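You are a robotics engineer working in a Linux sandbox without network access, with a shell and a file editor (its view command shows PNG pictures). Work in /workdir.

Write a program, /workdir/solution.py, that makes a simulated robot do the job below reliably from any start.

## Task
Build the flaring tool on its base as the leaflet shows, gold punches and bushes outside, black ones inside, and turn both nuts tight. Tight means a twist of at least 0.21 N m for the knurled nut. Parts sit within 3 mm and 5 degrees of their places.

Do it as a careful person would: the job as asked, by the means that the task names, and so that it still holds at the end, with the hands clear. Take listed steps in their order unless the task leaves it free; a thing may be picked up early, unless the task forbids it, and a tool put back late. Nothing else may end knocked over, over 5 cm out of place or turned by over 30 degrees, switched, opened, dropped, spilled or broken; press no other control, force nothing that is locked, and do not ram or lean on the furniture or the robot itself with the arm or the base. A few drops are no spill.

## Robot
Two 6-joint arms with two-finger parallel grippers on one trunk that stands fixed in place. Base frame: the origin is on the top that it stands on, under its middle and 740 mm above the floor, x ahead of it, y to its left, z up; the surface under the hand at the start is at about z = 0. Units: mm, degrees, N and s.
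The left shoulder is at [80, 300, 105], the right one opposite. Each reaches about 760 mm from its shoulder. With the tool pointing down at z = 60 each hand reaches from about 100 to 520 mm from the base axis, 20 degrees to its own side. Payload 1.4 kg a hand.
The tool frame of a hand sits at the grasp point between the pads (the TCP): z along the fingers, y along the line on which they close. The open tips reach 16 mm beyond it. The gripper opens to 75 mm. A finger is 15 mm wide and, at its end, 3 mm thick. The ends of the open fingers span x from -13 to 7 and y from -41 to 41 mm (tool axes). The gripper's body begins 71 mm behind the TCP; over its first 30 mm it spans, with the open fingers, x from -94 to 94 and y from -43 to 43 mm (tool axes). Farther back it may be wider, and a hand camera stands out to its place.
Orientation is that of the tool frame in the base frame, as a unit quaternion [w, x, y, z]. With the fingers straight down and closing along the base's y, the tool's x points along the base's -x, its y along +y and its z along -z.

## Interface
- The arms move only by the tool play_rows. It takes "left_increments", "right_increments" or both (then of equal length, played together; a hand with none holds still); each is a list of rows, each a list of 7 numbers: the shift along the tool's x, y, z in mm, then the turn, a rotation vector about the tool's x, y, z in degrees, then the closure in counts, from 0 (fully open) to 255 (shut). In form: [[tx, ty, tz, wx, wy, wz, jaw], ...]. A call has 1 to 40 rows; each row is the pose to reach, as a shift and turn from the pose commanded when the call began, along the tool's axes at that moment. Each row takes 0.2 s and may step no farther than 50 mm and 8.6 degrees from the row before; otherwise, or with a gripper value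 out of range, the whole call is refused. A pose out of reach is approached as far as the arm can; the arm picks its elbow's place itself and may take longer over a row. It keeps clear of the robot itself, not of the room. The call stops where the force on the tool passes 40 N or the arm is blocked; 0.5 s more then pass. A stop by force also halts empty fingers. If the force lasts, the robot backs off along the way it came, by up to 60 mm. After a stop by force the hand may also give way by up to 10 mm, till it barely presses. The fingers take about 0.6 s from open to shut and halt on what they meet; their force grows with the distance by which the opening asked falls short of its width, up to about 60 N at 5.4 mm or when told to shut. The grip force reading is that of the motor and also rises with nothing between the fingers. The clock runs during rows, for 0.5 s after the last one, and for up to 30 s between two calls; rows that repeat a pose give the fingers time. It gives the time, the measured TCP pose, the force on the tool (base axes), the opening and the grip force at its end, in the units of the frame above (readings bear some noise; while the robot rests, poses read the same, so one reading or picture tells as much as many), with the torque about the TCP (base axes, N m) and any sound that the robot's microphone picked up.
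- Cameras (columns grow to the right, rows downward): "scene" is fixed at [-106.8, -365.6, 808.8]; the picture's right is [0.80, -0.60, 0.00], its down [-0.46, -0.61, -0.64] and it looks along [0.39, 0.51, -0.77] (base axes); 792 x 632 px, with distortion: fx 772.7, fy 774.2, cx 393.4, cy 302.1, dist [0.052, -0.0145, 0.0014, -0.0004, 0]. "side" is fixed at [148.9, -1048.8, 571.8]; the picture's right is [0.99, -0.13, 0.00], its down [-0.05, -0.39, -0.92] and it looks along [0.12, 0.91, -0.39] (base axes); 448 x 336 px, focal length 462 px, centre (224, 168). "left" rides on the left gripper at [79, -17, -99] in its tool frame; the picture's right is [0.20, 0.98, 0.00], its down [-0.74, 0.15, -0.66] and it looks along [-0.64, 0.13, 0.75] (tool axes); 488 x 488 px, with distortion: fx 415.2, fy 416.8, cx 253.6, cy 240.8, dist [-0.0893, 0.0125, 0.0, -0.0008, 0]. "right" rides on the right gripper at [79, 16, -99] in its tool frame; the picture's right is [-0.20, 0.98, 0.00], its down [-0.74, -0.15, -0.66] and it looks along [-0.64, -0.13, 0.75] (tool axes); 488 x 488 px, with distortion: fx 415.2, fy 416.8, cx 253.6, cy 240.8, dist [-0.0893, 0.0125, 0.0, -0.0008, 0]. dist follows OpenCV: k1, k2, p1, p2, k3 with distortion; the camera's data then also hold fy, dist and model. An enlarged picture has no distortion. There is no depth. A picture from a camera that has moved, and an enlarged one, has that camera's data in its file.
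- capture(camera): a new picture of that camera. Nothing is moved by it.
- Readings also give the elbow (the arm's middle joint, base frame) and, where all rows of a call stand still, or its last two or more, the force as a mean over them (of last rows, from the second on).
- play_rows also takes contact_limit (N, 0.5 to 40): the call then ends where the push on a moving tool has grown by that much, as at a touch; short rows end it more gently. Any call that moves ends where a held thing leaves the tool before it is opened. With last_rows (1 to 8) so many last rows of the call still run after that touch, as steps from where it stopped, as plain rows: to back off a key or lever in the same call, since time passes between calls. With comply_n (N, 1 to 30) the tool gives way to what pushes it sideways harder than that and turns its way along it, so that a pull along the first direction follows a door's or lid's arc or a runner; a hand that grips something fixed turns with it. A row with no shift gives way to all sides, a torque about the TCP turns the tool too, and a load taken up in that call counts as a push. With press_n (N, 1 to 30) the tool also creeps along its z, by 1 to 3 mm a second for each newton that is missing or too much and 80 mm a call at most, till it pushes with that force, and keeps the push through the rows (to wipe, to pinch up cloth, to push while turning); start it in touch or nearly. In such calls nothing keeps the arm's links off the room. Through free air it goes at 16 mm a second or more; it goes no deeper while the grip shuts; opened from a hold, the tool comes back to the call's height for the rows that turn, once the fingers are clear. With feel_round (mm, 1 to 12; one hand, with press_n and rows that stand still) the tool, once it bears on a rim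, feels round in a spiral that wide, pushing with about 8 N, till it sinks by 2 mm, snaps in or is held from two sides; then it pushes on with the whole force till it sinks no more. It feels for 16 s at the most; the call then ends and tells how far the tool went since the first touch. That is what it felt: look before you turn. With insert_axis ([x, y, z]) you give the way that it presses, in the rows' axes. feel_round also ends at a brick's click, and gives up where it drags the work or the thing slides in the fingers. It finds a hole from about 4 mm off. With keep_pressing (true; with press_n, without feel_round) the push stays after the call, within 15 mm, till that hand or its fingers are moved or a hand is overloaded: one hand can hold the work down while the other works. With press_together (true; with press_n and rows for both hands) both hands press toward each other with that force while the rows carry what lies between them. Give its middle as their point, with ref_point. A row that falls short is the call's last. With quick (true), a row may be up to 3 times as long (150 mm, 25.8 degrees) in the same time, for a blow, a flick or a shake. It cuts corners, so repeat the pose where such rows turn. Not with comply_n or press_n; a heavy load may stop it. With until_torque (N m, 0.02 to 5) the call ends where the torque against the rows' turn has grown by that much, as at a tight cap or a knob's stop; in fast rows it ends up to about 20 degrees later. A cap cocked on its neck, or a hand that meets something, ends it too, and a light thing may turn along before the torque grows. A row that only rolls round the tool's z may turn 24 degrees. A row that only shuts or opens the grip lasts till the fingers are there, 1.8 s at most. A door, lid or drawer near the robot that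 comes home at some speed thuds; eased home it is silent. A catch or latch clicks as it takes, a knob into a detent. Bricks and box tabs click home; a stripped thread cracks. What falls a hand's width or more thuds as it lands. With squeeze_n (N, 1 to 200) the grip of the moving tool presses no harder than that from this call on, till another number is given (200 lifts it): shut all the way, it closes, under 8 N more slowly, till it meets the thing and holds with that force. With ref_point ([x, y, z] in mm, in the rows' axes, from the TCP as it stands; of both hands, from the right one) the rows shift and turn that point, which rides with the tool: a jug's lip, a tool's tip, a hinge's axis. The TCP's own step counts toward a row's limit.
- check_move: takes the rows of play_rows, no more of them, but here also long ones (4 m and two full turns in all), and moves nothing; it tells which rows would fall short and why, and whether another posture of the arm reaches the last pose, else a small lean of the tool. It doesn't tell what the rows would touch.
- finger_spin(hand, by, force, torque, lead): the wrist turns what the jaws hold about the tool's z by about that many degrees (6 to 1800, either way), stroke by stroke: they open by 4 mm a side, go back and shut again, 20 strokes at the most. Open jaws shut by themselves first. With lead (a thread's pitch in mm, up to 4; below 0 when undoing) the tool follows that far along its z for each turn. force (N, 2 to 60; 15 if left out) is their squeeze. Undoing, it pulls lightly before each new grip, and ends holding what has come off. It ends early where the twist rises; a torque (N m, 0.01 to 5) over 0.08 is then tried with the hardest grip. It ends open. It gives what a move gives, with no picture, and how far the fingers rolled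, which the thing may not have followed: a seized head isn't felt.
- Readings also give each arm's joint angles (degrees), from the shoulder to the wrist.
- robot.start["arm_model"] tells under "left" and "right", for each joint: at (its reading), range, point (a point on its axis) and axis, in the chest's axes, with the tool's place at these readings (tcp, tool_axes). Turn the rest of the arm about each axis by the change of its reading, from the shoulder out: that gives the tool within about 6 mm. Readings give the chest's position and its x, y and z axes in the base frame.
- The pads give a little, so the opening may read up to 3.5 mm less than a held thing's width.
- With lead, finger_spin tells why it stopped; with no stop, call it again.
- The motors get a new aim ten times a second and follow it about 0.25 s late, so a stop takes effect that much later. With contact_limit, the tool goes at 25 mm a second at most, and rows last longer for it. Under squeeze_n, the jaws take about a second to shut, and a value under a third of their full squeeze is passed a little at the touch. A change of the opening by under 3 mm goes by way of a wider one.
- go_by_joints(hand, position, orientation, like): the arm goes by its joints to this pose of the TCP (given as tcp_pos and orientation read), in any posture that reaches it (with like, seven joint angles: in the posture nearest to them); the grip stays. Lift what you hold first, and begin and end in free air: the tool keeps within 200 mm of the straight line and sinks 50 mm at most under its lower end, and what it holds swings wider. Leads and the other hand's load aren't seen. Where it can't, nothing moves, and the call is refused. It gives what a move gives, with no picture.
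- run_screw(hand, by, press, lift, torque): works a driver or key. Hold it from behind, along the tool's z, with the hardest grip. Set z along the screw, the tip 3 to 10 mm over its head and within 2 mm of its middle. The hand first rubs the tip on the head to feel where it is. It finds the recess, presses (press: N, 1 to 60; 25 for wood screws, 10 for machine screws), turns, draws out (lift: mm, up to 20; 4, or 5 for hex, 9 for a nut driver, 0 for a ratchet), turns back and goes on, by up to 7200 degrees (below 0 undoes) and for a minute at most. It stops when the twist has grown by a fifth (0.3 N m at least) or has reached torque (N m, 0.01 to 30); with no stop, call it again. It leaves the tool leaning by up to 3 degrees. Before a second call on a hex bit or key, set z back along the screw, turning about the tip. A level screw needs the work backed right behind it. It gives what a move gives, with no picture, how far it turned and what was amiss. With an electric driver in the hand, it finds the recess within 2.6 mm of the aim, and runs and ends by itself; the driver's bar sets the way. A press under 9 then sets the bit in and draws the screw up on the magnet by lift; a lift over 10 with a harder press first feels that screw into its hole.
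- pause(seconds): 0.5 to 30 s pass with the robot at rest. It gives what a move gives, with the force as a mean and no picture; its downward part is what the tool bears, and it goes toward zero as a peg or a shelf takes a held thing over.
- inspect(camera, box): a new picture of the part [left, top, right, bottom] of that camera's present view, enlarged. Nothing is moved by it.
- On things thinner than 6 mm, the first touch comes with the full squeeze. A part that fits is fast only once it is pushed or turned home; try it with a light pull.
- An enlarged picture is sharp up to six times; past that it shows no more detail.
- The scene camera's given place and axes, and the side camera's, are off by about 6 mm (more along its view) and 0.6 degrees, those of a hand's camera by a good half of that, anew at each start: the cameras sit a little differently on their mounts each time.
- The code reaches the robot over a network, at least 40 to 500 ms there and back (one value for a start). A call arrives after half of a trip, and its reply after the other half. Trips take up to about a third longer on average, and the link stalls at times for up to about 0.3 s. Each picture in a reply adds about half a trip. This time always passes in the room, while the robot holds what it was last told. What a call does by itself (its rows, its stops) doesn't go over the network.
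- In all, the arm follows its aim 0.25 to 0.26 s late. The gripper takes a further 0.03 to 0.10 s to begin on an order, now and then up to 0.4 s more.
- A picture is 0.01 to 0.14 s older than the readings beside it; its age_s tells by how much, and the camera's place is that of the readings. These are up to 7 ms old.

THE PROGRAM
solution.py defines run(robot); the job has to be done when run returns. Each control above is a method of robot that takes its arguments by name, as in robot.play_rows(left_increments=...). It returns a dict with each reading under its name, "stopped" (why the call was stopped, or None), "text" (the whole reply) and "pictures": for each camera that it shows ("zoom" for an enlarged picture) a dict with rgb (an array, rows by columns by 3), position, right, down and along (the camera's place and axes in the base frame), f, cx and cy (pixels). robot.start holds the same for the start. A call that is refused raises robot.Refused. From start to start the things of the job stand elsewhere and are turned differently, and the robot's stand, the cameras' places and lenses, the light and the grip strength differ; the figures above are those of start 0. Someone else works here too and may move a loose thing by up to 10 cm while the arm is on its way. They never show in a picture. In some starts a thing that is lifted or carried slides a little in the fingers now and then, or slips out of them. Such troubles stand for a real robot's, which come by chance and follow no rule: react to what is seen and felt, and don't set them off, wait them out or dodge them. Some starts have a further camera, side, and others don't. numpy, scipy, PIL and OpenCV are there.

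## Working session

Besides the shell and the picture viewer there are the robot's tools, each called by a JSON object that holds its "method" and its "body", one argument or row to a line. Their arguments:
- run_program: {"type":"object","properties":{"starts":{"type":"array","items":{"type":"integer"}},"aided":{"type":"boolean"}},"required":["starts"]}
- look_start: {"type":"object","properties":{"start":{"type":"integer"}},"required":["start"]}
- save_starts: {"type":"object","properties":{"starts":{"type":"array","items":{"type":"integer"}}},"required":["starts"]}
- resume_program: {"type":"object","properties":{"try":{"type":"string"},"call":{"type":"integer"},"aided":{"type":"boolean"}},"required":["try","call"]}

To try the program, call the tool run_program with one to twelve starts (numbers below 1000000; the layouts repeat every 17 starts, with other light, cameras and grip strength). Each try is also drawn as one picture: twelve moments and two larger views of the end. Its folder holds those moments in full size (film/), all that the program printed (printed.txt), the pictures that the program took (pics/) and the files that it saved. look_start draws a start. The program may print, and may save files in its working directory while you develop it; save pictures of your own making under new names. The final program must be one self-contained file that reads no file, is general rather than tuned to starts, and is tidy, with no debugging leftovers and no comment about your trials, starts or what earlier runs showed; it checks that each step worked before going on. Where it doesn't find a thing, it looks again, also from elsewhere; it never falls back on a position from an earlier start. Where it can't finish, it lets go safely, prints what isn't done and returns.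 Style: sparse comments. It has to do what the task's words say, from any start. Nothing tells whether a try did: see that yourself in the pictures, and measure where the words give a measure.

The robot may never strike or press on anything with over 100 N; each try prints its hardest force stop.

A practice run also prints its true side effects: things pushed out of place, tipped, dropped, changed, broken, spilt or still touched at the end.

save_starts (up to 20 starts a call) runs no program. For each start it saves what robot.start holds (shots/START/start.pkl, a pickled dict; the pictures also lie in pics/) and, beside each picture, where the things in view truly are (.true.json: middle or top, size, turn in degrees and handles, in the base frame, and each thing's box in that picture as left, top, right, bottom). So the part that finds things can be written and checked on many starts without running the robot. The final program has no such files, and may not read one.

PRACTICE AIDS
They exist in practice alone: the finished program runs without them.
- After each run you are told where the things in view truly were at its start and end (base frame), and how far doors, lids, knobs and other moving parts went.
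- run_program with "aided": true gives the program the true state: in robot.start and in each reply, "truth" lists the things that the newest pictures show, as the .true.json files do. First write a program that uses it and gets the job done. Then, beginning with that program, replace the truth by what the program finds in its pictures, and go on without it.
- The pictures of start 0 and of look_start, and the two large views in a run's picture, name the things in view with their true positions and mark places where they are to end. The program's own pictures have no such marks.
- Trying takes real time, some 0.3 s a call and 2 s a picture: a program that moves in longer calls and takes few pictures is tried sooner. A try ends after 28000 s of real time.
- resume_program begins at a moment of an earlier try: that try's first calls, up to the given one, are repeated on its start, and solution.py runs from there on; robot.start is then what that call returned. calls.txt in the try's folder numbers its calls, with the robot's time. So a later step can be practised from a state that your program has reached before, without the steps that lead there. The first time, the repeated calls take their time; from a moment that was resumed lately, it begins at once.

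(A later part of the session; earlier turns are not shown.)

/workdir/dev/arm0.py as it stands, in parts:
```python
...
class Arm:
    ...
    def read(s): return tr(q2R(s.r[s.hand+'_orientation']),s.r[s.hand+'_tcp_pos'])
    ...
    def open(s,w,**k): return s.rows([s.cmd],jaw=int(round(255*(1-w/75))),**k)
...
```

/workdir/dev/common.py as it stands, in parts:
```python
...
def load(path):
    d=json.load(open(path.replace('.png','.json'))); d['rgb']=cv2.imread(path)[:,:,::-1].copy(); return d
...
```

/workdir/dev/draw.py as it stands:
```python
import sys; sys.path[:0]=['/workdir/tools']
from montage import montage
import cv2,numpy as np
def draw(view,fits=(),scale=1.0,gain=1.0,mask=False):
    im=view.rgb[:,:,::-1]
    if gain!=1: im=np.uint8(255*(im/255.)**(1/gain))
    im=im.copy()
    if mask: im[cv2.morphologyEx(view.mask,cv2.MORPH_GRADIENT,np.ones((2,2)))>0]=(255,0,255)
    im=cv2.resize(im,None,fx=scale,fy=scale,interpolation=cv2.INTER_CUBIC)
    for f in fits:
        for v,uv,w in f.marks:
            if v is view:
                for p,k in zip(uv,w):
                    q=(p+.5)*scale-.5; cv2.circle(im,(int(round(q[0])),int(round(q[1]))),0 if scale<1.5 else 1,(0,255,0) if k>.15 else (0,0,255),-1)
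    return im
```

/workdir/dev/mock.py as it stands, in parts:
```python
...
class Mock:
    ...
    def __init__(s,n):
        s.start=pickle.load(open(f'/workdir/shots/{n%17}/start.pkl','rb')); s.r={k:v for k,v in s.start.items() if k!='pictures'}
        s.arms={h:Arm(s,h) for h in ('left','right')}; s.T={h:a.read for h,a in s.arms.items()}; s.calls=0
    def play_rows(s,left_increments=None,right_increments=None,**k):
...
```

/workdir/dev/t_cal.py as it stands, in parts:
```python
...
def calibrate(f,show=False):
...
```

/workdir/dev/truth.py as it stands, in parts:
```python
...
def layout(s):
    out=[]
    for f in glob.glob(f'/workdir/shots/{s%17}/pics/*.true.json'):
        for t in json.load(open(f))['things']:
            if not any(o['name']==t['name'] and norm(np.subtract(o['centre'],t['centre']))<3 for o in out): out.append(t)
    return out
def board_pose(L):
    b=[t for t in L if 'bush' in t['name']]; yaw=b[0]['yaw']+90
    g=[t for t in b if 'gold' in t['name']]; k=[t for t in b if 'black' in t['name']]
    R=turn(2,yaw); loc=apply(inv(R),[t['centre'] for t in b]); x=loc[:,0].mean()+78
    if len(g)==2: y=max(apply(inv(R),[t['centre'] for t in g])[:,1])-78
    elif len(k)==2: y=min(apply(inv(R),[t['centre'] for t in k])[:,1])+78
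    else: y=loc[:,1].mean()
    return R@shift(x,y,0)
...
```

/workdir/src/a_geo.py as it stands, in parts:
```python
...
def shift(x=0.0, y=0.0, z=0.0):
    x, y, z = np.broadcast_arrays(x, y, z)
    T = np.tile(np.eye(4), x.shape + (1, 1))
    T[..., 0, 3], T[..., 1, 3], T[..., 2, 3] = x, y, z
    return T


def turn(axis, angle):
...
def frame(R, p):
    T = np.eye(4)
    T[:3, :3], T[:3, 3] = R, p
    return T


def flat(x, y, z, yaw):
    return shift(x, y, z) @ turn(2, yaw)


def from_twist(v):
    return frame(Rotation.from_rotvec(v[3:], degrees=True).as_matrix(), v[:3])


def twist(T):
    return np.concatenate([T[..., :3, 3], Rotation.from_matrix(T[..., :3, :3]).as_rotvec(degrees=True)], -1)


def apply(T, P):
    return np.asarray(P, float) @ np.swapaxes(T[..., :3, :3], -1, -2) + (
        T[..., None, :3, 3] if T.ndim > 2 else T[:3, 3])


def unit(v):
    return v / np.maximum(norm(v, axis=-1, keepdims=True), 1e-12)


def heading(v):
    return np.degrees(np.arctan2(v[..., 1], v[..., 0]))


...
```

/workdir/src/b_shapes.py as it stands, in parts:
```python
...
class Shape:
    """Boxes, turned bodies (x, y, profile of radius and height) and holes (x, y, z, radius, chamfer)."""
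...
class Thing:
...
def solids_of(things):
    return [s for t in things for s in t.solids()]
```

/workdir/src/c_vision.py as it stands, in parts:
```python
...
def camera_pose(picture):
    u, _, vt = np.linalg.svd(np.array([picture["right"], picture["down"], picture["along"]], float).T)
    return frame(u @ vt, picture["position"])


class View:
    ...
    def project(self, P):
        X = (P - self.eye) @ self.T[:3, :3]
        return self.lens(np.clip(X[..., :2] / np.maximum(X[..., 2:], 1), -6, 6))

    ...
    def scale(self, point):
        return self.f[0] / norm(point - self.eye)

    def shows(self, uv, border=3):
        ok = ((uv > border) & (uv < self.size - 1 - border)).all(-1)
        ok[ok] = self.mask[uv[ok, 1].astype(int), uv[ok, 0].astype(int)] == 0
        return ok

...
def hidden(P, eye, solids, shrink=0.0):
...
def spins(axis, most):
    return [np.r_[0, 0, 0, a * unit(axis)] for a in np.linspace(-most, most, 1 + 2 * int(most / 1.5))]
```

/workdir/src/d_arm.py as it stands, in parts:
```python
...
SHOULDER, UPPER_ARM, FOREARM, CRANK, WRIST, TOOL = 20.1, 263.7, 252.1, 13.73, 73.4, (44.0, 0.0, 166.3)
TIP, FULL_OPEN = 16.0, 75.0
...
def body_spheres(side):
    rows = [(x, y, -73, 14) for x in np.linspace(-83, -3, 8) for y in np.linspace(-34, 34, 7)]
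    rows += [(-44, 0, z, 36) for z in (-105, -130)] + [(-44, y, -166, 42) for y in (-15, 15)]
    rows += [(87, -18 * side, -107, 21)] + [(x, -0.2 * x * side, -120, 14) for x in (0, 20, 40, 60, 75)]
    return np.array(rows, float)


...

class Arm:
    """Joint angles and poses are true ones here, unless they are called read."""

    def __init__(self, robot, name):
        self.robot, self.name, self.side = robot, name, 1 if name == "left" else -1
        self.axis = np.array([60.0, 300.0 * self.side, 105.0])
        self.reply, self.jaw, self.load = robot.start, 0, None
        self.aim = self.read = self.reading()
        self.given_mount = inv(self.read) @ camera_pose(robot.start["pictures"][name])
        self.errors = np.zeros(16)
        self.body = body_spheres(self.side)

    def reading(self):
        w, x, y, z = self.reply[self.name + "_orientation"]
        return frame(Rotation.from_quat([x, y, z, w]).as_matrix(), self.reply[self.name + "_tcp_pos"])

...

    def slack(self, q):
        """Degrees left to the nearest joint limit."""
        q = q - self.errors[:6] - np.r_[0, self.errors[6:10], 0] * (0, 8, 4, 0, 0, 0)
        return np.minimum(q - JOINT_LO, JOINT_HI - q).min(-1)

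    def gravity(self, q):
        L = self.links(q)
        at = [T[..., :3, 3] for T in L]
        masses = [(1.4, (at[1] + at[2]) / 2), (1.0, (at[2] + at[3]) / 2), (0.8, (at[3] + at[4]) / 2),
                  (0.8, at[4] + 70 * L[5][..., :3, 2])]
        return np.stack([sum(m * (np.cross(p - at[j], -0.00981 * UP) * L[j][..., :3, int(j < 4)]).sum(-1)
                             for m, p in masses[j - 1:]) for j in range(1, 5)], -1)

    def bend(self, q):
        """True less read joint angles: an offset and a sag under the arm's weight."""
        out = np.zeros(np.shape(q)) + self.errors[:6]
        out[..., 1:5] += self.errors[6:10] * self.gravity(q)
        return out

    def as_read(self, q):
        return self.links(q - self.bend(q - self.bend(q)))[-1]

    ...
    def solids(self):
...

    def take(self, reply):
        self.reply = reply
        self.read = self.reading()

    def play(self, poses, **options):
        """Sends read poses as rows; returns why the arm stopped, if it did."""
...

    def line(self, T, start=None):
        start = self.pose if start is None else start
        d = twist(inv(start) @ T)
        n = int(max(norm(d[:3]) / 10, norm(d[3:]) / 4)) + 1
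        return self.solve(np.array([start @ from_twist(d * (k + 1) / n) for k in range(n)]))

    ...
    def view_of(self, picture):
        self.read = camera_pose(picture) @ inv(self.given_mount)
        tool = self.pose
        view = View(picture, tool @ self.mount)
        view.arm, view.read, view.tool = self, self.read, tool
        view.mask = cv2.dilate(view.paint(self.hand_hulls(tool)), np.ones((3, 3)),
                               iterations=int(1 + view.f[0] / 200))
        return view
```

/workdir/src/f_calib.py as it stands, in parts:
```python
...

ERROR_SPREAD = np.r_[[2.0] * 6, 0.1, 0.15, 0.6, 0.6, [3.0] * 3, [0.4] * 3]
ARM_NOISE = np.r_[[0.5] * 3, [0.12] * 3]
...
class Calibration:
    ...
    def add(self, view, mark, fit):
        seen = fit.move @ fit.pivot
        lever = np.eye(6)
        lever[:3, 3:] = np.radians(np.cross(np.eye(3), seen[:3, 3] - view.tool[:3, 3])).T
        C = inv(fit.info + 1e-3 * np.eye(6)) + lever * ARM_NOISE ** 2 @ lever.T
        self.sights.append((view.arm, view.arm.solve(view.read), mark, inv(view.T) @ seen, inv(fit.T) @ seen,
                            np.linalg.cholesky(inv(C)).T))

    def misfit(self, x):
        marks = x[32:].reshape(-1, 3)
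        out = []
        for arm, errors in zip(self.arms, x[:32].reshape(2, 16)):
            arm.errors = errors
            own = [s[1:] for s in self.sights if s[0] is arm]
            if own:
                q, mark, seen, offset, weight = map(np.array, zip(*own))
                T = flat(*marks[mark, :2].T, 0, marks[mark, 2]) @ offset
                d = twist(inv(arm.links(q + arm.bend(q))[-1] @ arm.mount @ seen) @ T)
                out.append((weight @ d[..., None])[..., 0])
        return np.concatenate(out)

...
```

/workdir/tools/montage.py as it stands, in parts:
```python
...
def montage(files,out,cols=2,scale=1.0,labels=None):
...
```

```bash
cd /workdir; python - <<'E'
s=open('src/d_arm.py').read()
i=s.index("class Arm:"); j=s.index("    def slack(")
s=s[:i]+'''def chain(q):
    """The frames of the links and of the tool, seen from the arm's own base."""
    q = np.moveaxis(np.asarray(q, float), -1, 0)
    crank = np.radians(CRANK)
    L = [turn(2, q[0]) @ shift(x=SHOULDER)]
    L.append(L[0] @ turn(1, q[1]))
    L.append(L[1] @ shift(z=UPPER_ARM) @ turn(1, q[2]))
    L.append(L[2] @ shift(-FOREARM * np.sin(crank), 0, FOREARM * np.cos(crank)) @ turn(1, q[3]))
    L.append(L[3] @ shift(z=WRIST) @ turn(0, q[4]))
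    return L + [L[4] @ turn(2, q[5]) @ shift(*TOOL)]


def unchain(T):
    W = T[..., :3, 3] - T[..., :3, :3] @ TOOL
    yaw = heading(W)
    R = turn(2, -yaw) @ T
    pitch = np.arctan2(R[..., 0, 2], R[..., 2, 2]) % (2 * np.pi)
    r = np.hypot(W[..., 0], W[..., 1]) - SHOULDER - WRIST * np.sin(pitch)
    z = W[..., 2] - WRIST * np.cos(pitch)
    bent = np.arccos(np.clip((r * r + z * z - UPPER_ARM ** 2 - FOREARM ** 2) / (2 * UPPER_ARM * FOREARM), -1, 1))
    q1 = np.degrees(np.arctan2(r, z) - np.arctan2(FOREARM * np.sin(bent), UPPER_ARM + FOREARM * np.cos(bent)))
    q2 = np.degrees(bent) + CRANK
    return np.stack([yaw, q1, q2, np.degrees(pitch) - q1 - q2, -np.degrees(np.arcsin(R[..., 1, 2].clip(-1, 1))),
                     np.degrees(np.arctan2(R[..., 1, 0], R[..., 1, 1]))], -1)


class Arm:
    """Joint angles and poses are true ones, but for aim and read, which are as the motors count them.

    errors: six joint offsets, four sags, shift and turn of the camera, tilt and height of the base.
    """

    def __init__(self, robot, name):
        self.robot, self.name, self.side = robot, name, 1 if name == "left" else -1
        self.axis = np.array([60.0, 300.0 * self.side, 105.0])
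        self.jaw, self.load = 0, None
        self.take(robot.start)
        self.aim = self.read
        self.given_mount = inv(shift(*self.axis) @ chain(self.read)[-1]) @ camera_pose(robot.start["pictures"][name])
        self.errors = np.zeros(19)
        self.body = body_spheres(self.side)

    def take(self, reply):
        self.reply = reply
        R = Rotation.from_quat(np.roll(reply[self.name + "_orientation"], -1)).as_matrix()
        self.read = unchain(frame(R, reply[self.name + "_tcp_pos"] - self.axis))

    @property
    def width(self):
        return self.reply[self.name + "_width"]

    @property
    def mount(self):
        about_tips = shift(z=TIP) @ from_twist(np.r_[0, 0, 0, self.errors[13:16]]) @ shift(z=-TIP)
        return about_tips @ shift(*self.errors[10:13]) @ self.given_mount

    @property
    def stand(self):
        return from_twist(np.r_[self.axis + self.errors[18] * UP, self.errors[16:18], 0])

    @property
    def q(self):
        return self.read + self.bend(self.read)

    @property
    def pose(self):
        return self.links(self.q)[-1]

    def links(self, q):
        stand = self.stand
        return [stand @ T for T in chain(q)]

    def solve(self, T):
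        return unchain(inv(self.stand) @ T)

'''+s[j:]
s=s.replace("        L = self.links(q)\n        at = [T[..., :3, 3] for T in L]","        L = chain(q)\n        at = [T[..., :3, 3] for T in L]")
s=s.replace("return self.links(q - self.bend(q - self.bend(q)))[-1]","return q - self.bend(q - self.bend(q))")
i=s.index("    def take(self, reply):\n        self.reply = reply\n        self.read = self.reading()"); j=s.index("    def line(")
s=s[:i]+'''    def play(self, aims, **options):
        """Sends rows; returns why the arm stopped, if it did."""
        for first in range(0, len(aims), 40):
            part = np.array(aims[first:first + 40])
            rows = twist(inv(chain(self.aim)[-1]) @ chain(part)[-1]).round(3).tolist()
            self.take(self.robot.play_rows(**{self.name + "_increments": [r + [self.jaw] for r in rows]}, **options))
            if self.reply["stopped"]:
                self.aim = self.read
                return self.reply["stopped"]
            self.aim = part[-1]
        return None

    def follow(self, path, step=44.0, hold=1, **options):
        """Goes through waypoints in joint space, easing in and out."""
        path = np.concatenate([[self.aim], self.as_read(np.array(path))])

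        def between(t):
            return np.stack([np.interp(t, np.arange(len(path)), q) for q in path.T], -1)

        at = np.linspace(0, len(path) - 1, 1 + max(60, 3 * len(path)))
        T = chain(between(at))[-1]
        d = twist(inv(T[:-1]) @ T[1:])
        rows = np.r_[0, np.cumsum(np.maximum(norm(d[:, :3], axis=1) / step, norm(d[:, 3:], axis=1) / 7.6) + 1e-9)]
        n = int(rows[-1] + 0.95) + 1
        pace = np.minimum(1, 0.55 * np.minimum(np.arange(1, n + 1), np.arange(n, 0, -1)))
        aims = between(np.interp(np.cumsum(pace) / pace.sum() * rows[-1], rows, at))
        return self.play(list(aims) + [aims[-1]] * hold, **options)

'''+s[j:]
s=s.replace("self.read = camera_pose(picture) @ inv(self.given_mount)","self.read = unchain(shift(*-self.axis) @ camera_pose(picture) @ inv(self.given_mount))")
open('src/d_arm.py','w').write(s)
s=open('src/f_calib.py').read()
s=s.replace("ERROR_SPREAD = np.r_[[2.0] * 6, 0.1, 0.15, 0.6, 0.6, [3.0] * 3, [0.4] * 3]","ERROR_SPREAD = np.r_[1.2, 1.2, 1.2, 2, 2, 2.5, 0.05, 0.08, 0.5, 0.6, [4.0] * 3, [0.3] * 3, 0.3, 0.3, 0.7]")
s=s.replace("np.zeros(16)","np.zeros(19)").replace("x[32:]","x[38:]").replace("x[:32].reshape(2, 16)","x[:38].reshape(2, 19)").replace("view.arm.solve(view.read)","view.read")
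open('src/f_calib.py','w').write(s)
s=open('dev/mock.py').read()
s=s.replace("s.T={h:a.read for","s.T={h:a.pose for")
open('dev/mock.py','w').write(s)
E
cat > dev/mkviews.py <<'E'
import sys; sys.path[:0]=['/workdir/dev','/workdir/src']
from t_cal import *
out={}
for f in sorted(glob.glob('runs/01[34]*/log.pkl')):
    arms,cal,L=calibrate(f); s=int(f.split('start')[1].split('/')[0]); V=[]
    for tag,h,r,p,aim in L:
        if tag=='scene':
            for a in arms.values(): a.take(r)
            sol=[x for a in arms.values() for x in a.solids()]
        if tag in('scene','tile'): v=View(p)
        elif tag=='cal': arms[h].reply=r; v=arms[h].view_of(p); v.arm=h
        else: continue
        del v.tone; v.tag=tag; V.append(v)
    out[s]=(V,cal.pose(0),cal.pose(1),sol)
pickle.dump(out,open('/tmp/views.pkl','wb'))
E
python dev/mkviews.py | grep -v "^  \[-\?[ 0-9]\|tips"
cat > /tmp/a.py <<'E'
import sys; sys.path[:0]=['/workdir/dev','/workdir/src']
from t_cal import *
D=pickle.load(open('/tmp/views.pkl','rb')); ims=[]
for s,(V,B,A,sol) in D.items():
    n=0
    for t in layout(s):
        if 'dowel' not in t['name']: continue
        c=np.array(t['centre']); k={'tile':0,'cal':0}
        for v in V[1:]:
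            uv=v.project(c[None])
            if v.shows(uv,25)[0] and k[v.tag]<(1 if v.tag=='tile' else 4):
                k[v.tag]+=1; r=45*v.scale(c); ims.append(cv2.resize(cv2.getRectSubPix(np.ascontiguousarray(v.rgb[:,:,::-1]),(int(2*r),int(2*r)),tuple(map(float,uv[0]))),(150,150),interpolation=cv2.INTER_CUBIC))
montage(ims[:60],'viz/m1.png',10,1)
E
python /tmp/a.py
```

```text
1 chi2 [ 0.  7.  1.  1.  5.  2.  1.  2.  3.  2.  4.  1.  4.  5.  4.  1.  1. 15.] 6.5
   [ 0.5   0.35 -0.    0.06  0.33  0.42  0.    0.01  0.18 -0.11 -3.62 -2.24  1.54 -0.06 -0.24 -0.03  0.25 -0.22 -0.12] [ 75.71 -19.08 -98.  ]
   [ 0.57 -0.16 -0.51 -0.46  0.6  -2.13  0.03  0.01  0.64  0.77  1.62 -0.48 -1.87 -0.14 -0.11  0.01 -0.26  0.07  0.14] [  80.27   15.72 -102.76]
   [array([1.42, 1.45, 0.25]), array([3.28, 1.25, 0.55])]
13 chi2 [ 2.  2. 10.  9.  5.  5.  7.  1.  2.  1.  5.  5.  1.  3.  5.  7.  8.  3.] 6.7
   [ 1.12 -0.43  0.38 -0.2   0.78 -2.91  0.05  0.    0.45  0.45  3.21 -1.56 -9.24 -0.11  0.06 -0.24  0.08 -0.11  0.  ] [  80.88  -18.1  -107.96]
   [ 0.66  0.14 -0.18 -1.31  0.76 -1.43  0.02  0.03  0.26  0.15  1.23 -1.88  2.56 -0.37  0.28 -0.23 -0.16 -0.26  0.43] [ 79.99  14.25 -98.63]
   [array([0.74, 2.09, 0.52]), array([4.57, 2.99, 0.88])]
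14 chi2 [ 4. 12. 37. 11. 16.  7. 18.  4.  6. 10.  6. 12.  1.  3.  3.  7.  1.  2.  2.  5.  2.] 7.7
   [-0.44  0.1   1.11  1.59  0.8   4.25  0.03 -0.01  0.45  0.86 -3.48 -0.78  7.43 -0.62 -0.11 -0.47  0.01 -0.85 -0.47] [ 75.65 -18.75 -92.11]
   [-0.63 -0.32  0.62  2.92 -0.37  0.23  0.04 -0.01  0.53  0.51 -0.02 -1.37 -4.02 -0.1  -0.07 -0.04 -0.54 -0.46 -0.32] [  79.52   14.58 -104.7 ]
   [array([-11.39,  -1.35,  -0.33]), array([-11.67,  -0.06,  -0.09])]
15 chi2 [  3.   8.   2.   6.   7.   2.   0.   3. 140.  21.   2.  22.   7.   5.   6.   3.   1.] 8.2
   [-0.81 -0.44  0.4   0.08 -1.01  0.64  0.05  0.02 -0.36 -0.32  1.95 -2.74 -3.53 -0.22 -0.13  0.06 -0.1  -0.23 -0.11] [  81.21  -19.9  -103.3 ]
   [-0.45  0.13 -0.08  2.03  0.1  -2.06  0.06 -0.03 -0.13  0.06  1.55 -0.53 -0.57  0.15 -0.15 -0.49 -0.34 -0.13  0.16] [  80.28   15.62 -100.92]
   [array([-0.51, -0.11, -0.62]), array([-1.6 , -2.37, -0.82])]
3 chi2 [ 2.  5.  3.  2.  8.  2.  7.  1.  7.  5.  1.  5.  3.  8.  2.  2. 10.  1.] 6.7
   [-1.   -0.28  0.5   0.36 -2.65  0.14  0.03  0.01  0.3   0.3  -2.91 -1.02 -1.04 -0.07 -0.63  0.04 -0.36 -0.13  0.04] [ 77.19 -17.53 -99.9 ]
   [-0.97  0.61 -0.32  2.31 -1.62  0.61 -0.    0.    0.6   0.82 -1.54  3.22  1.59  0.01 -0.3   0.15 -0.39  0.02  0.18] [ 77.36  19.32 -99.09]
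   [array([-2.79,  0.17, -0.57]), array([-3.67, -0.12, -0.92])]
4 chi2 [2. 3. 2. 3. 2. 2. 1. 1. 1. 1. 8. 4. 8. 4. 1. 7.] 6.7
   [-1.29 -0.03  0.25 -1.09 -0.62 -1.98  0.04  0.01  0.41  0.18  1.62 -1.28  2.38 -0.01  0.25 -0.16  0.05 -0.4  -0.05] [ 80.15 -18.01 -97.72]
   [-0.28  0.18  0.07  1.82  1.85 -3.71 -0.01  0.02  0.39  0.81  0.02 -0.71  2.49  0.08  0.3   0.4  -0.51 -0.16  0.11] [ 77.9   16.02 -98.57]
   [array([-0.31, -6.16, -0.93]), array([-4.66, -9.42, -0.96])]
9 chi2 [ 1.  4.  3.  2.  2.  5.  2.  1.  2.  6.  4.  5.  2.  4.  8.  5.  3.  3.  2. 10.  3.  7.  3.] 9.8
   [-0.07 -0.48  0.53 -1.68  0.77  0.26  0.04 -0.01  0.24  0.06 -3.14 -0.6   1.02 -0.03 -0.21 -0.18 -0.14 -0.25 -0.21] [ 76.6  -17.38 -98.61]
   [-0.13  0.24 -0.52  0.23  1.26  1.2   0.03  0.02  0.34 -0.01  2.02  2.1  -0.68  0.25  0.13  0.16 -0.32 -0.17  0.2 ] [  81.29   18.88 -101.81]
   [array([ 5.57, -2.88, -0.38]), array([ 4.41, -1.86, -0.06])]
```

View /workdir/viz/m1.png

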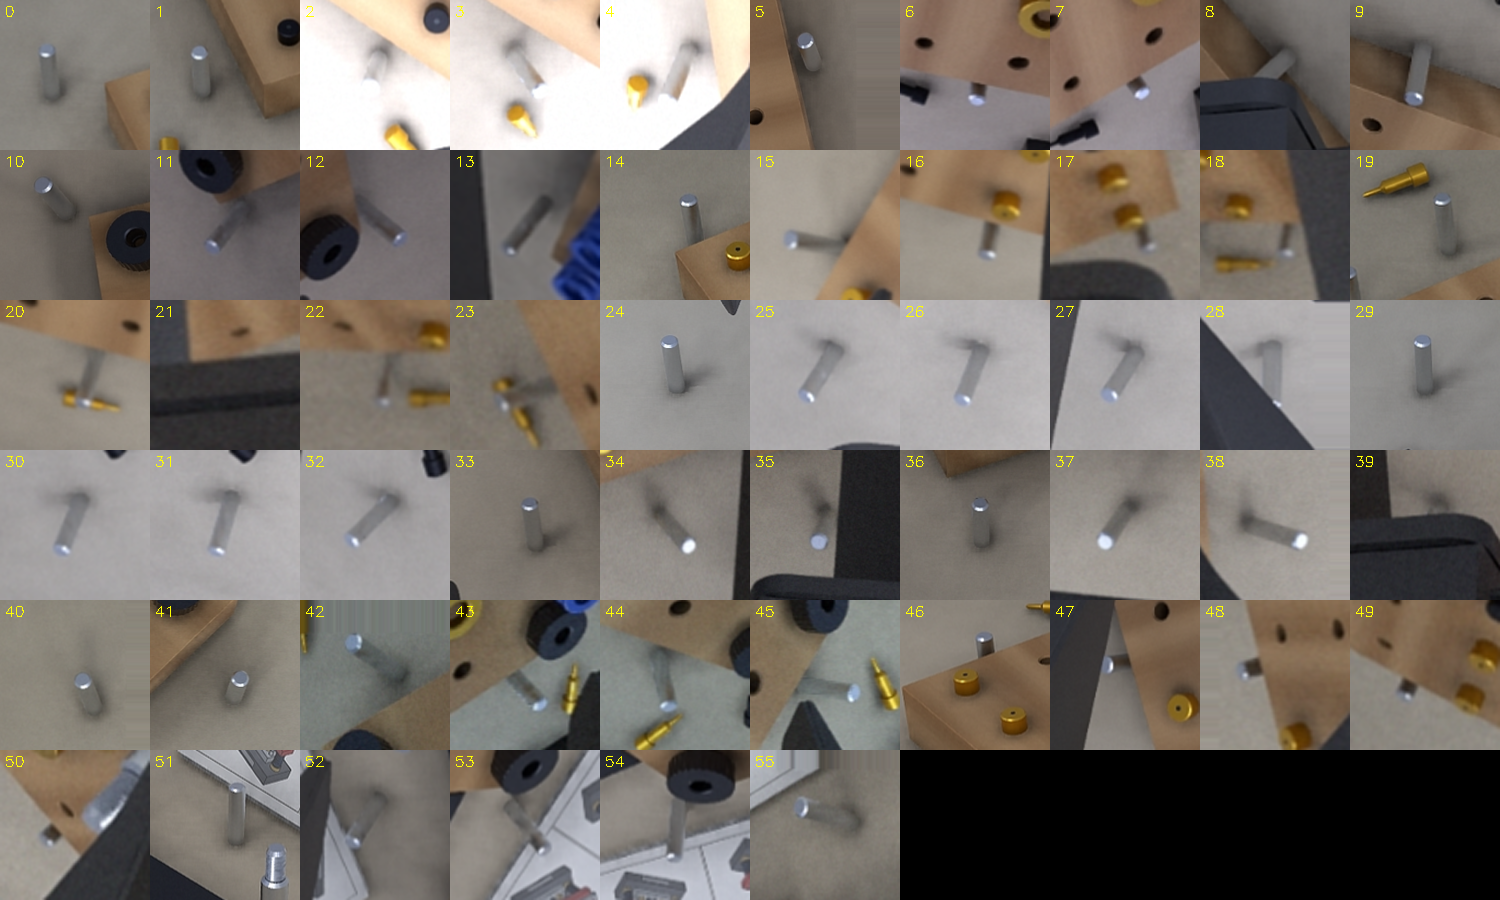

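```bash
cd /workdir; cat > /tmp/a.py <<'E'
import sys; sys.path[:0]=['/workdir/dev','/workdir/src']
from t_cal import *
D=pickle.load(open('/tmp/views.pkl','rb')); ims=[]
for s in (1,13,4):
    V=[v for v in D[s][0] if v.tag=='cal']
    ims+=[v.rgb[:,:,::-1] for v in V[:4]+V[8:10]]
montage(ims,'viz/m1.png',6,0.54)
E
python /tmp/a.py
```

```text
(no output)
```

View /workdir/viz/m1.png

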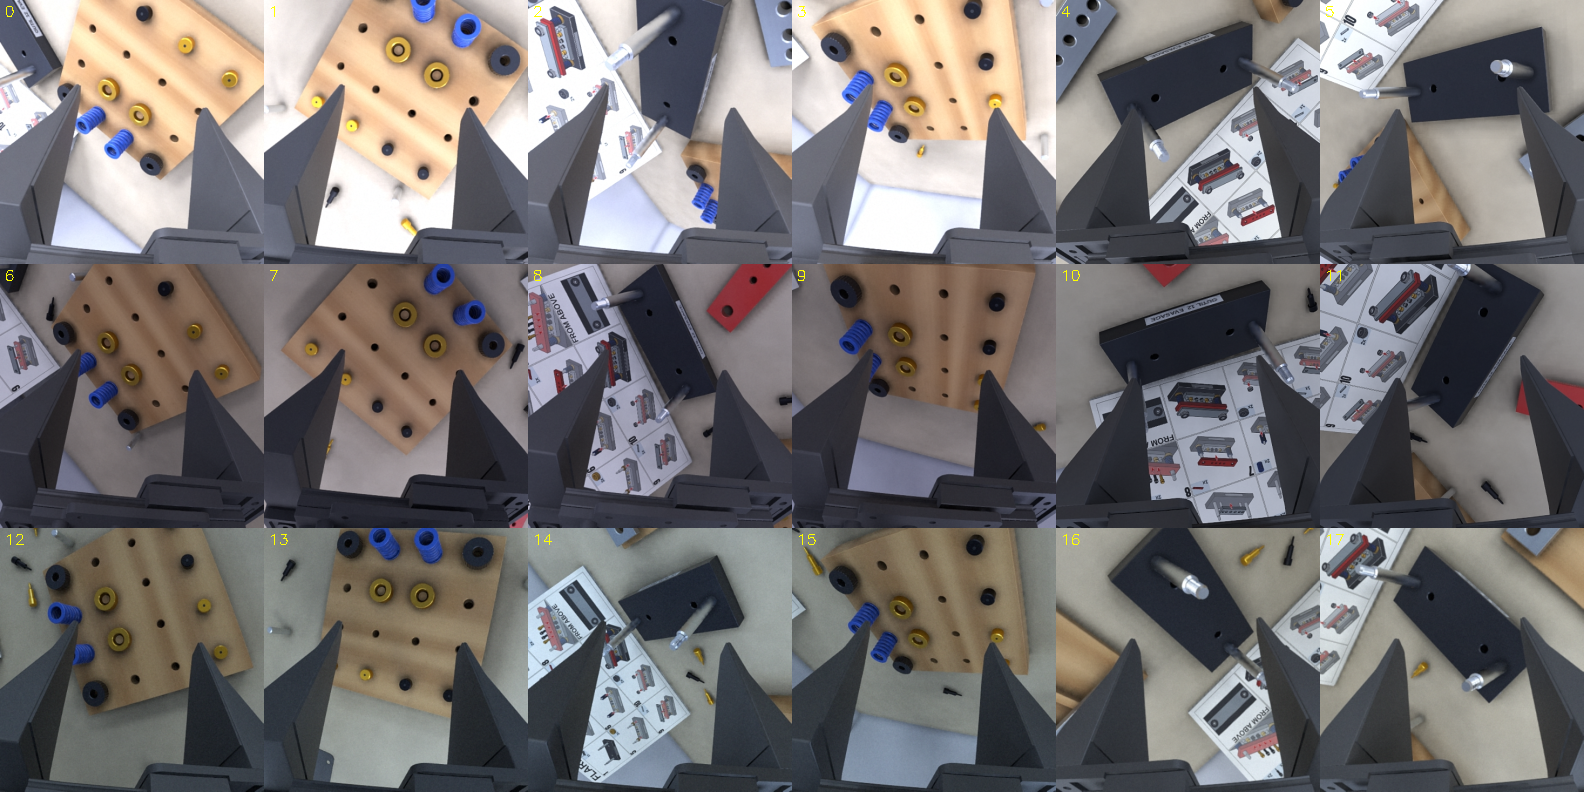

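```bash
cd /workdir; cat > /tmp/a.py <<'E'
import sys; sys.path[:0]=['/workdir/dev','/workdir/src']
from t_cal import *
D=pickle.load(open('/tmp/views.pkl','rb')); S={}
for s,(V,B,A,sol) in D.items():
    lay=layout(s)
    for v in V: v.tone=View({'f':1,'cx':0,'cy':0,'rgb':v.rgb},v.T).tone
    G=[Thing(BOARD,B)]+[Thing(sh,B@shift(x,y,z)) for sh,x,y,z in BOARD_STOCK]+[Thing(BASE,A)]
    f=Fit(V[:1],G,(15,15,15,1,1,1),sol,reach=5,search=30,tries=spins(UP,1.5)); f2=Fit(V[1:10],[Thing(t.shape,f.move@t.T) for t in G],(15,15,15,1,1,1),sol,reach=2)
    M=f2.move@f.move
    for v in V[:10]: v.T=inv(M)@v.T
    off=B@inv(board_pose(lay)); print(s,round(f2.support,2),twist(M))
    rng=np.random.default_rng(0); u=lambda *a: rng.uniform(-1,1,(200,3))*a
    P={'wood':apply(B,u(100,100,0)+35*UP),'woodside':apply(B,u(0,100,12)+(-104,0,20)),'base':apply(A,u(40,40,0)+20*UP),'table':u(250,450,0)+(350,100,0)}
    for t in G[1:-1]: P.setdefault(t.shape.name,np.zeros((0,3))); P[t.shape.name]=np.r_[P[t.shape.name],apply(t.T,u(1,1,0)[:40]+(t.shape.hi[0]-3,0,t.shape.hi[2]))]
    for t in lay:
        T=off@flat(*t['centre'],t['yaw'])
        if 'plate' in t['name'] and t['tilt']==0: P[t['name']]=apply(T,u(50,3,0)+(0,12,t['size'][2]/2))
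        if 'dowel' in t['name']: P['dowel']=apply(T,u(1,1,0)+20*UP)
    for cam in ('tile','left','right'):
        W=[v for v in V if (v.tag=='tile' if cam=='tile' else getattr(v,'arm','')==cam)]
        col={}
        for k,p in P.items():
            c=[]
            for v in W:
                q=p[~hidden(p+unit(v.eye-p)*1.5,v.eye,solids_of(G)+(sol if cam=='tile' else []))]; uv=v.project(q); uv=uv[v.shows(uv)].round().astype(int); c.append(v.rgb[uv[:,1],uv[:,0]])
            col[k]=np.concatenate(c)+4.
        t=np.median(col['table'],0)
        print('   ',cam,t,end='')
        for k,c in col.items():
            if len(c)>20: l=np.log(c/t); S.setdefault(k,[]).append(np.percentile(np.stack([l.mean(1),l[:,0]-l[:,1],l[:,1]-l[:,2]],1),[20,50,80],axis=0))
    print()
for k,a in S.items():
    a=np.array(a); print(k.ljust(14),' | '.join('%5.2f [%5.2f %5.2f] %5.2f'%(np.percentile(a[:,0,i],15),a[:,1,i].min(),a[:,1,i].max(),np.percentile(a[:,2,i],85)) for i in range(3)))
E
python /tmp/a.py
```

```text
1 0.68 [-10.68  14.64 -12.64   0.64  -0.09   0.06]
    tile [135.5 131.  126. ]    left [252. 244. 240.]    right [167. 163. 156.]
13 0.73 [10.7   6.93  0.02  0.97 -1.02 -0.44]
    tile [137. 126. 119.]    left [136.5 122.5 125.5]    right [127.  120.5 119. ]
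14 0.78 [  9.92 -17.36  15.39  -0.1    0.03  -0.34]
    tile [146. 141. 131.]    left [168. 161. 151.]    right [158. 150. 139.]
15 0.77 [ 4.12  3.22 -5.22  0.88 -0.49  0.5 ]
    tile [147.5 143.  143. ]    left [171. 168. 169.]    right [160. 155. 155.]
3 0.71 [ 13.98   5.76 -18.29   0.44  -0.52   0.5 ]
    tile [131. 121. 112.]    left [135. 128. 121.]    right [121. 113. 106.]
4 0.67 [  4.21 -10.79 -11.41   0.23  -0.67   1.36]
    tile [146. 139. 127.]    left [135. 141. 136.]    right [164. 160. 148.]
9 0.77 [ 1.57 -3.33  5.18 -0.15 -0.53  0.17]
    tile [141. 134. 125.]    left [138. 132. 127.]    right [142. 136. 129.]
wood           -0.50 [-0.46 -0.22] -0.12 |  0.13 [ 0.12  0.18]  0.20 |  0.16 [ 0.16  0.22]  0.24
woodside       -0.47 [-0.44 -0.28] -0.25 |  0.13 [ 0.14  0.20]  0.21 |  0.15 [ 0.13  0.25]  0.26
base           -1.28 [-1.32 -0.80] -0.79 | -0.16 [-0.17 -0.09] -0.08 | -0.31 [-0.30 -0.23] -0.22
table          -0.23 [-0.02  0.01]  0.16 | -0.06 [-0.06  0.00]  0.01 | -0.09 [-0.01  0.01]  0.01
black bush     -1.99 [-1.97 -1.29] -1.00 | -0.15 [-0.14  0.08]  0.06 | -0.38 [-0.36  0.02] -0.12
gold bush      -0.70 [-0.71 -0.23] -0.19 |  0.13 [ 0.06  0.21]  0.21 |  0.61 [ 0.27  1.13]  1.14
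collar         -0.77 [-0.80 -0.34] -0.40 |  0.14 [ 0.12  0.19]  0.19 |  0.33 [ 0.33  0.89]  0.88
spring         -0.64 [-0.65 -0.19] -0.14 | -0.67 [-0.68 -0.09] -0.08 | -0.92 [-0.93 -0.38] -0.31
nut            -1.39 [-1.42 -1.04] -0.98 | -0.17 [-0.16 -0.01] -0.07 | -0.32 [-0.33 -0.18] -0.21
die plate      -0.36 [-0.42  0.30]  0.11 | -0.14 [-0.15 -0.03] -0.09 | -0.23 [-0.23 -0.02] -0.12
backing plate  -0.22 [-0.25  0.30]  0.14 | -0.16 [-0.19 -0.06] -0.09 | -0.25 [-0.25 -0.02] -0.19
dowel          -0.19 [-0.20  0.70]  0.12 | -0.13 [-0.13 -0.03] -0.05 | -0.21 [-0.22 -0.02] -0.08
punch plate    -0.61 [-0.62 -0.05] -0.06 |  0.42 [ 0.30  1.06]  1.06 | -0.16 [-0.15 -0.09] -0.10
```

```bash
cd /workdir; cat > /tmp/a.py <<'E'
import sys; sys.path[:0]=['/workdir/dev','/workdir/src']
from t_cal import *
D=pickle.load(open('/tmp/views.pkl','rb'))
V,B,A,sol=D[15]
for v in V: v.tone=View({'f':1,'cx':0,'cy':0,'rgb':v.rgb},v.T).tone
G=[Thing(BOARD,B)]+[Thing(sh,B@shift(x,y,z)) for sh,x,y,z in BOARD_STOCK]+[Thing(BASE,A)]
f=Fit(V[:1],G,(15,15,15,1,1,1),sol,reach=5,search=30,tries=spins(UP,1.5)); f2=Fit(V[1:10],[Thing(t.shape,f.move@t.T) for t in G],(15,15,15,1,1,1),sol,reach=2)
M=f2.move@f.move
for v in V[:10]: v.T=inv(M)@v.T
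def rect(T,xr,yr,res,g):
    xs=np.arange(*xr,res); ys=np.arange(*yr,res); X,Y=np.meshgrid(xs,ys); P=apply(T,np.stack([X,Y,0*X],-1)); im=np.zeros(X.shape+(3,),np.uint8)
    for v in V[:10]:
        uv=np.float32(v.project(P)); ok=v.shows(uv); im[ok]=cv2.remap(v.rgb[:,:,::-1],uv[...,0],uv[...,1],cv2.INTER_CUBIC)[ok]
    o=im.copy()
    for x in range(int(np.ceil(xr[0]/g))*g,xr[1],g): u=int(round((x-xr[0])/res)); cv2.line(o,(u,0),(u,9999),(0,255,0)); cv2.putText(im,str(x),(u,10),0,0.3,(0,255,255))
    for y in range(int(np.ceil(yr[0]/g))*g,yr[1],g): u=int(round((y-yr[0])/res)); cv2.line(o,(0,u),(9999,u),(0,255,0)); cv2.putText(im,str(y),(0,u),0,0.3,(0,255,255))
    return cv2.addWeighted(im,.8,o,.2,0)
T=flat(517.4,-178.4,0,5.2)
RACK=Shape('rack','wood',[((-120,-108,0),(120,108,12)),((-120,-35,12),(120,-25,22)),((-120,25,12),(120,35,22))],pitch=.5)
montage([rect(T@shift(z=12),(-240,60),(-140,140),0.5,20),rect(T@shift(z=22),(-240,60),(-140,140),0.5,20)],'viz/m1.png',2,1)
V=D[4][0]
from scipy.optimize import least_squares
V=D[15][0]
v=View(pickle.load(open('shots/11/start.pkl','rb'))['pictures']['scene']); V=[v]
cv2.imwrite('viz/m2.png',rect(flat(575.2,-67,0,1.3)@turn(1,29)@frame([[0,0,1],[-1,0,0],[0,-1,0]],(0,0,0)),(-240,240),(-320,30),0.5,20))
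E
python /tmp/a.py
```

```text
(no output)
```

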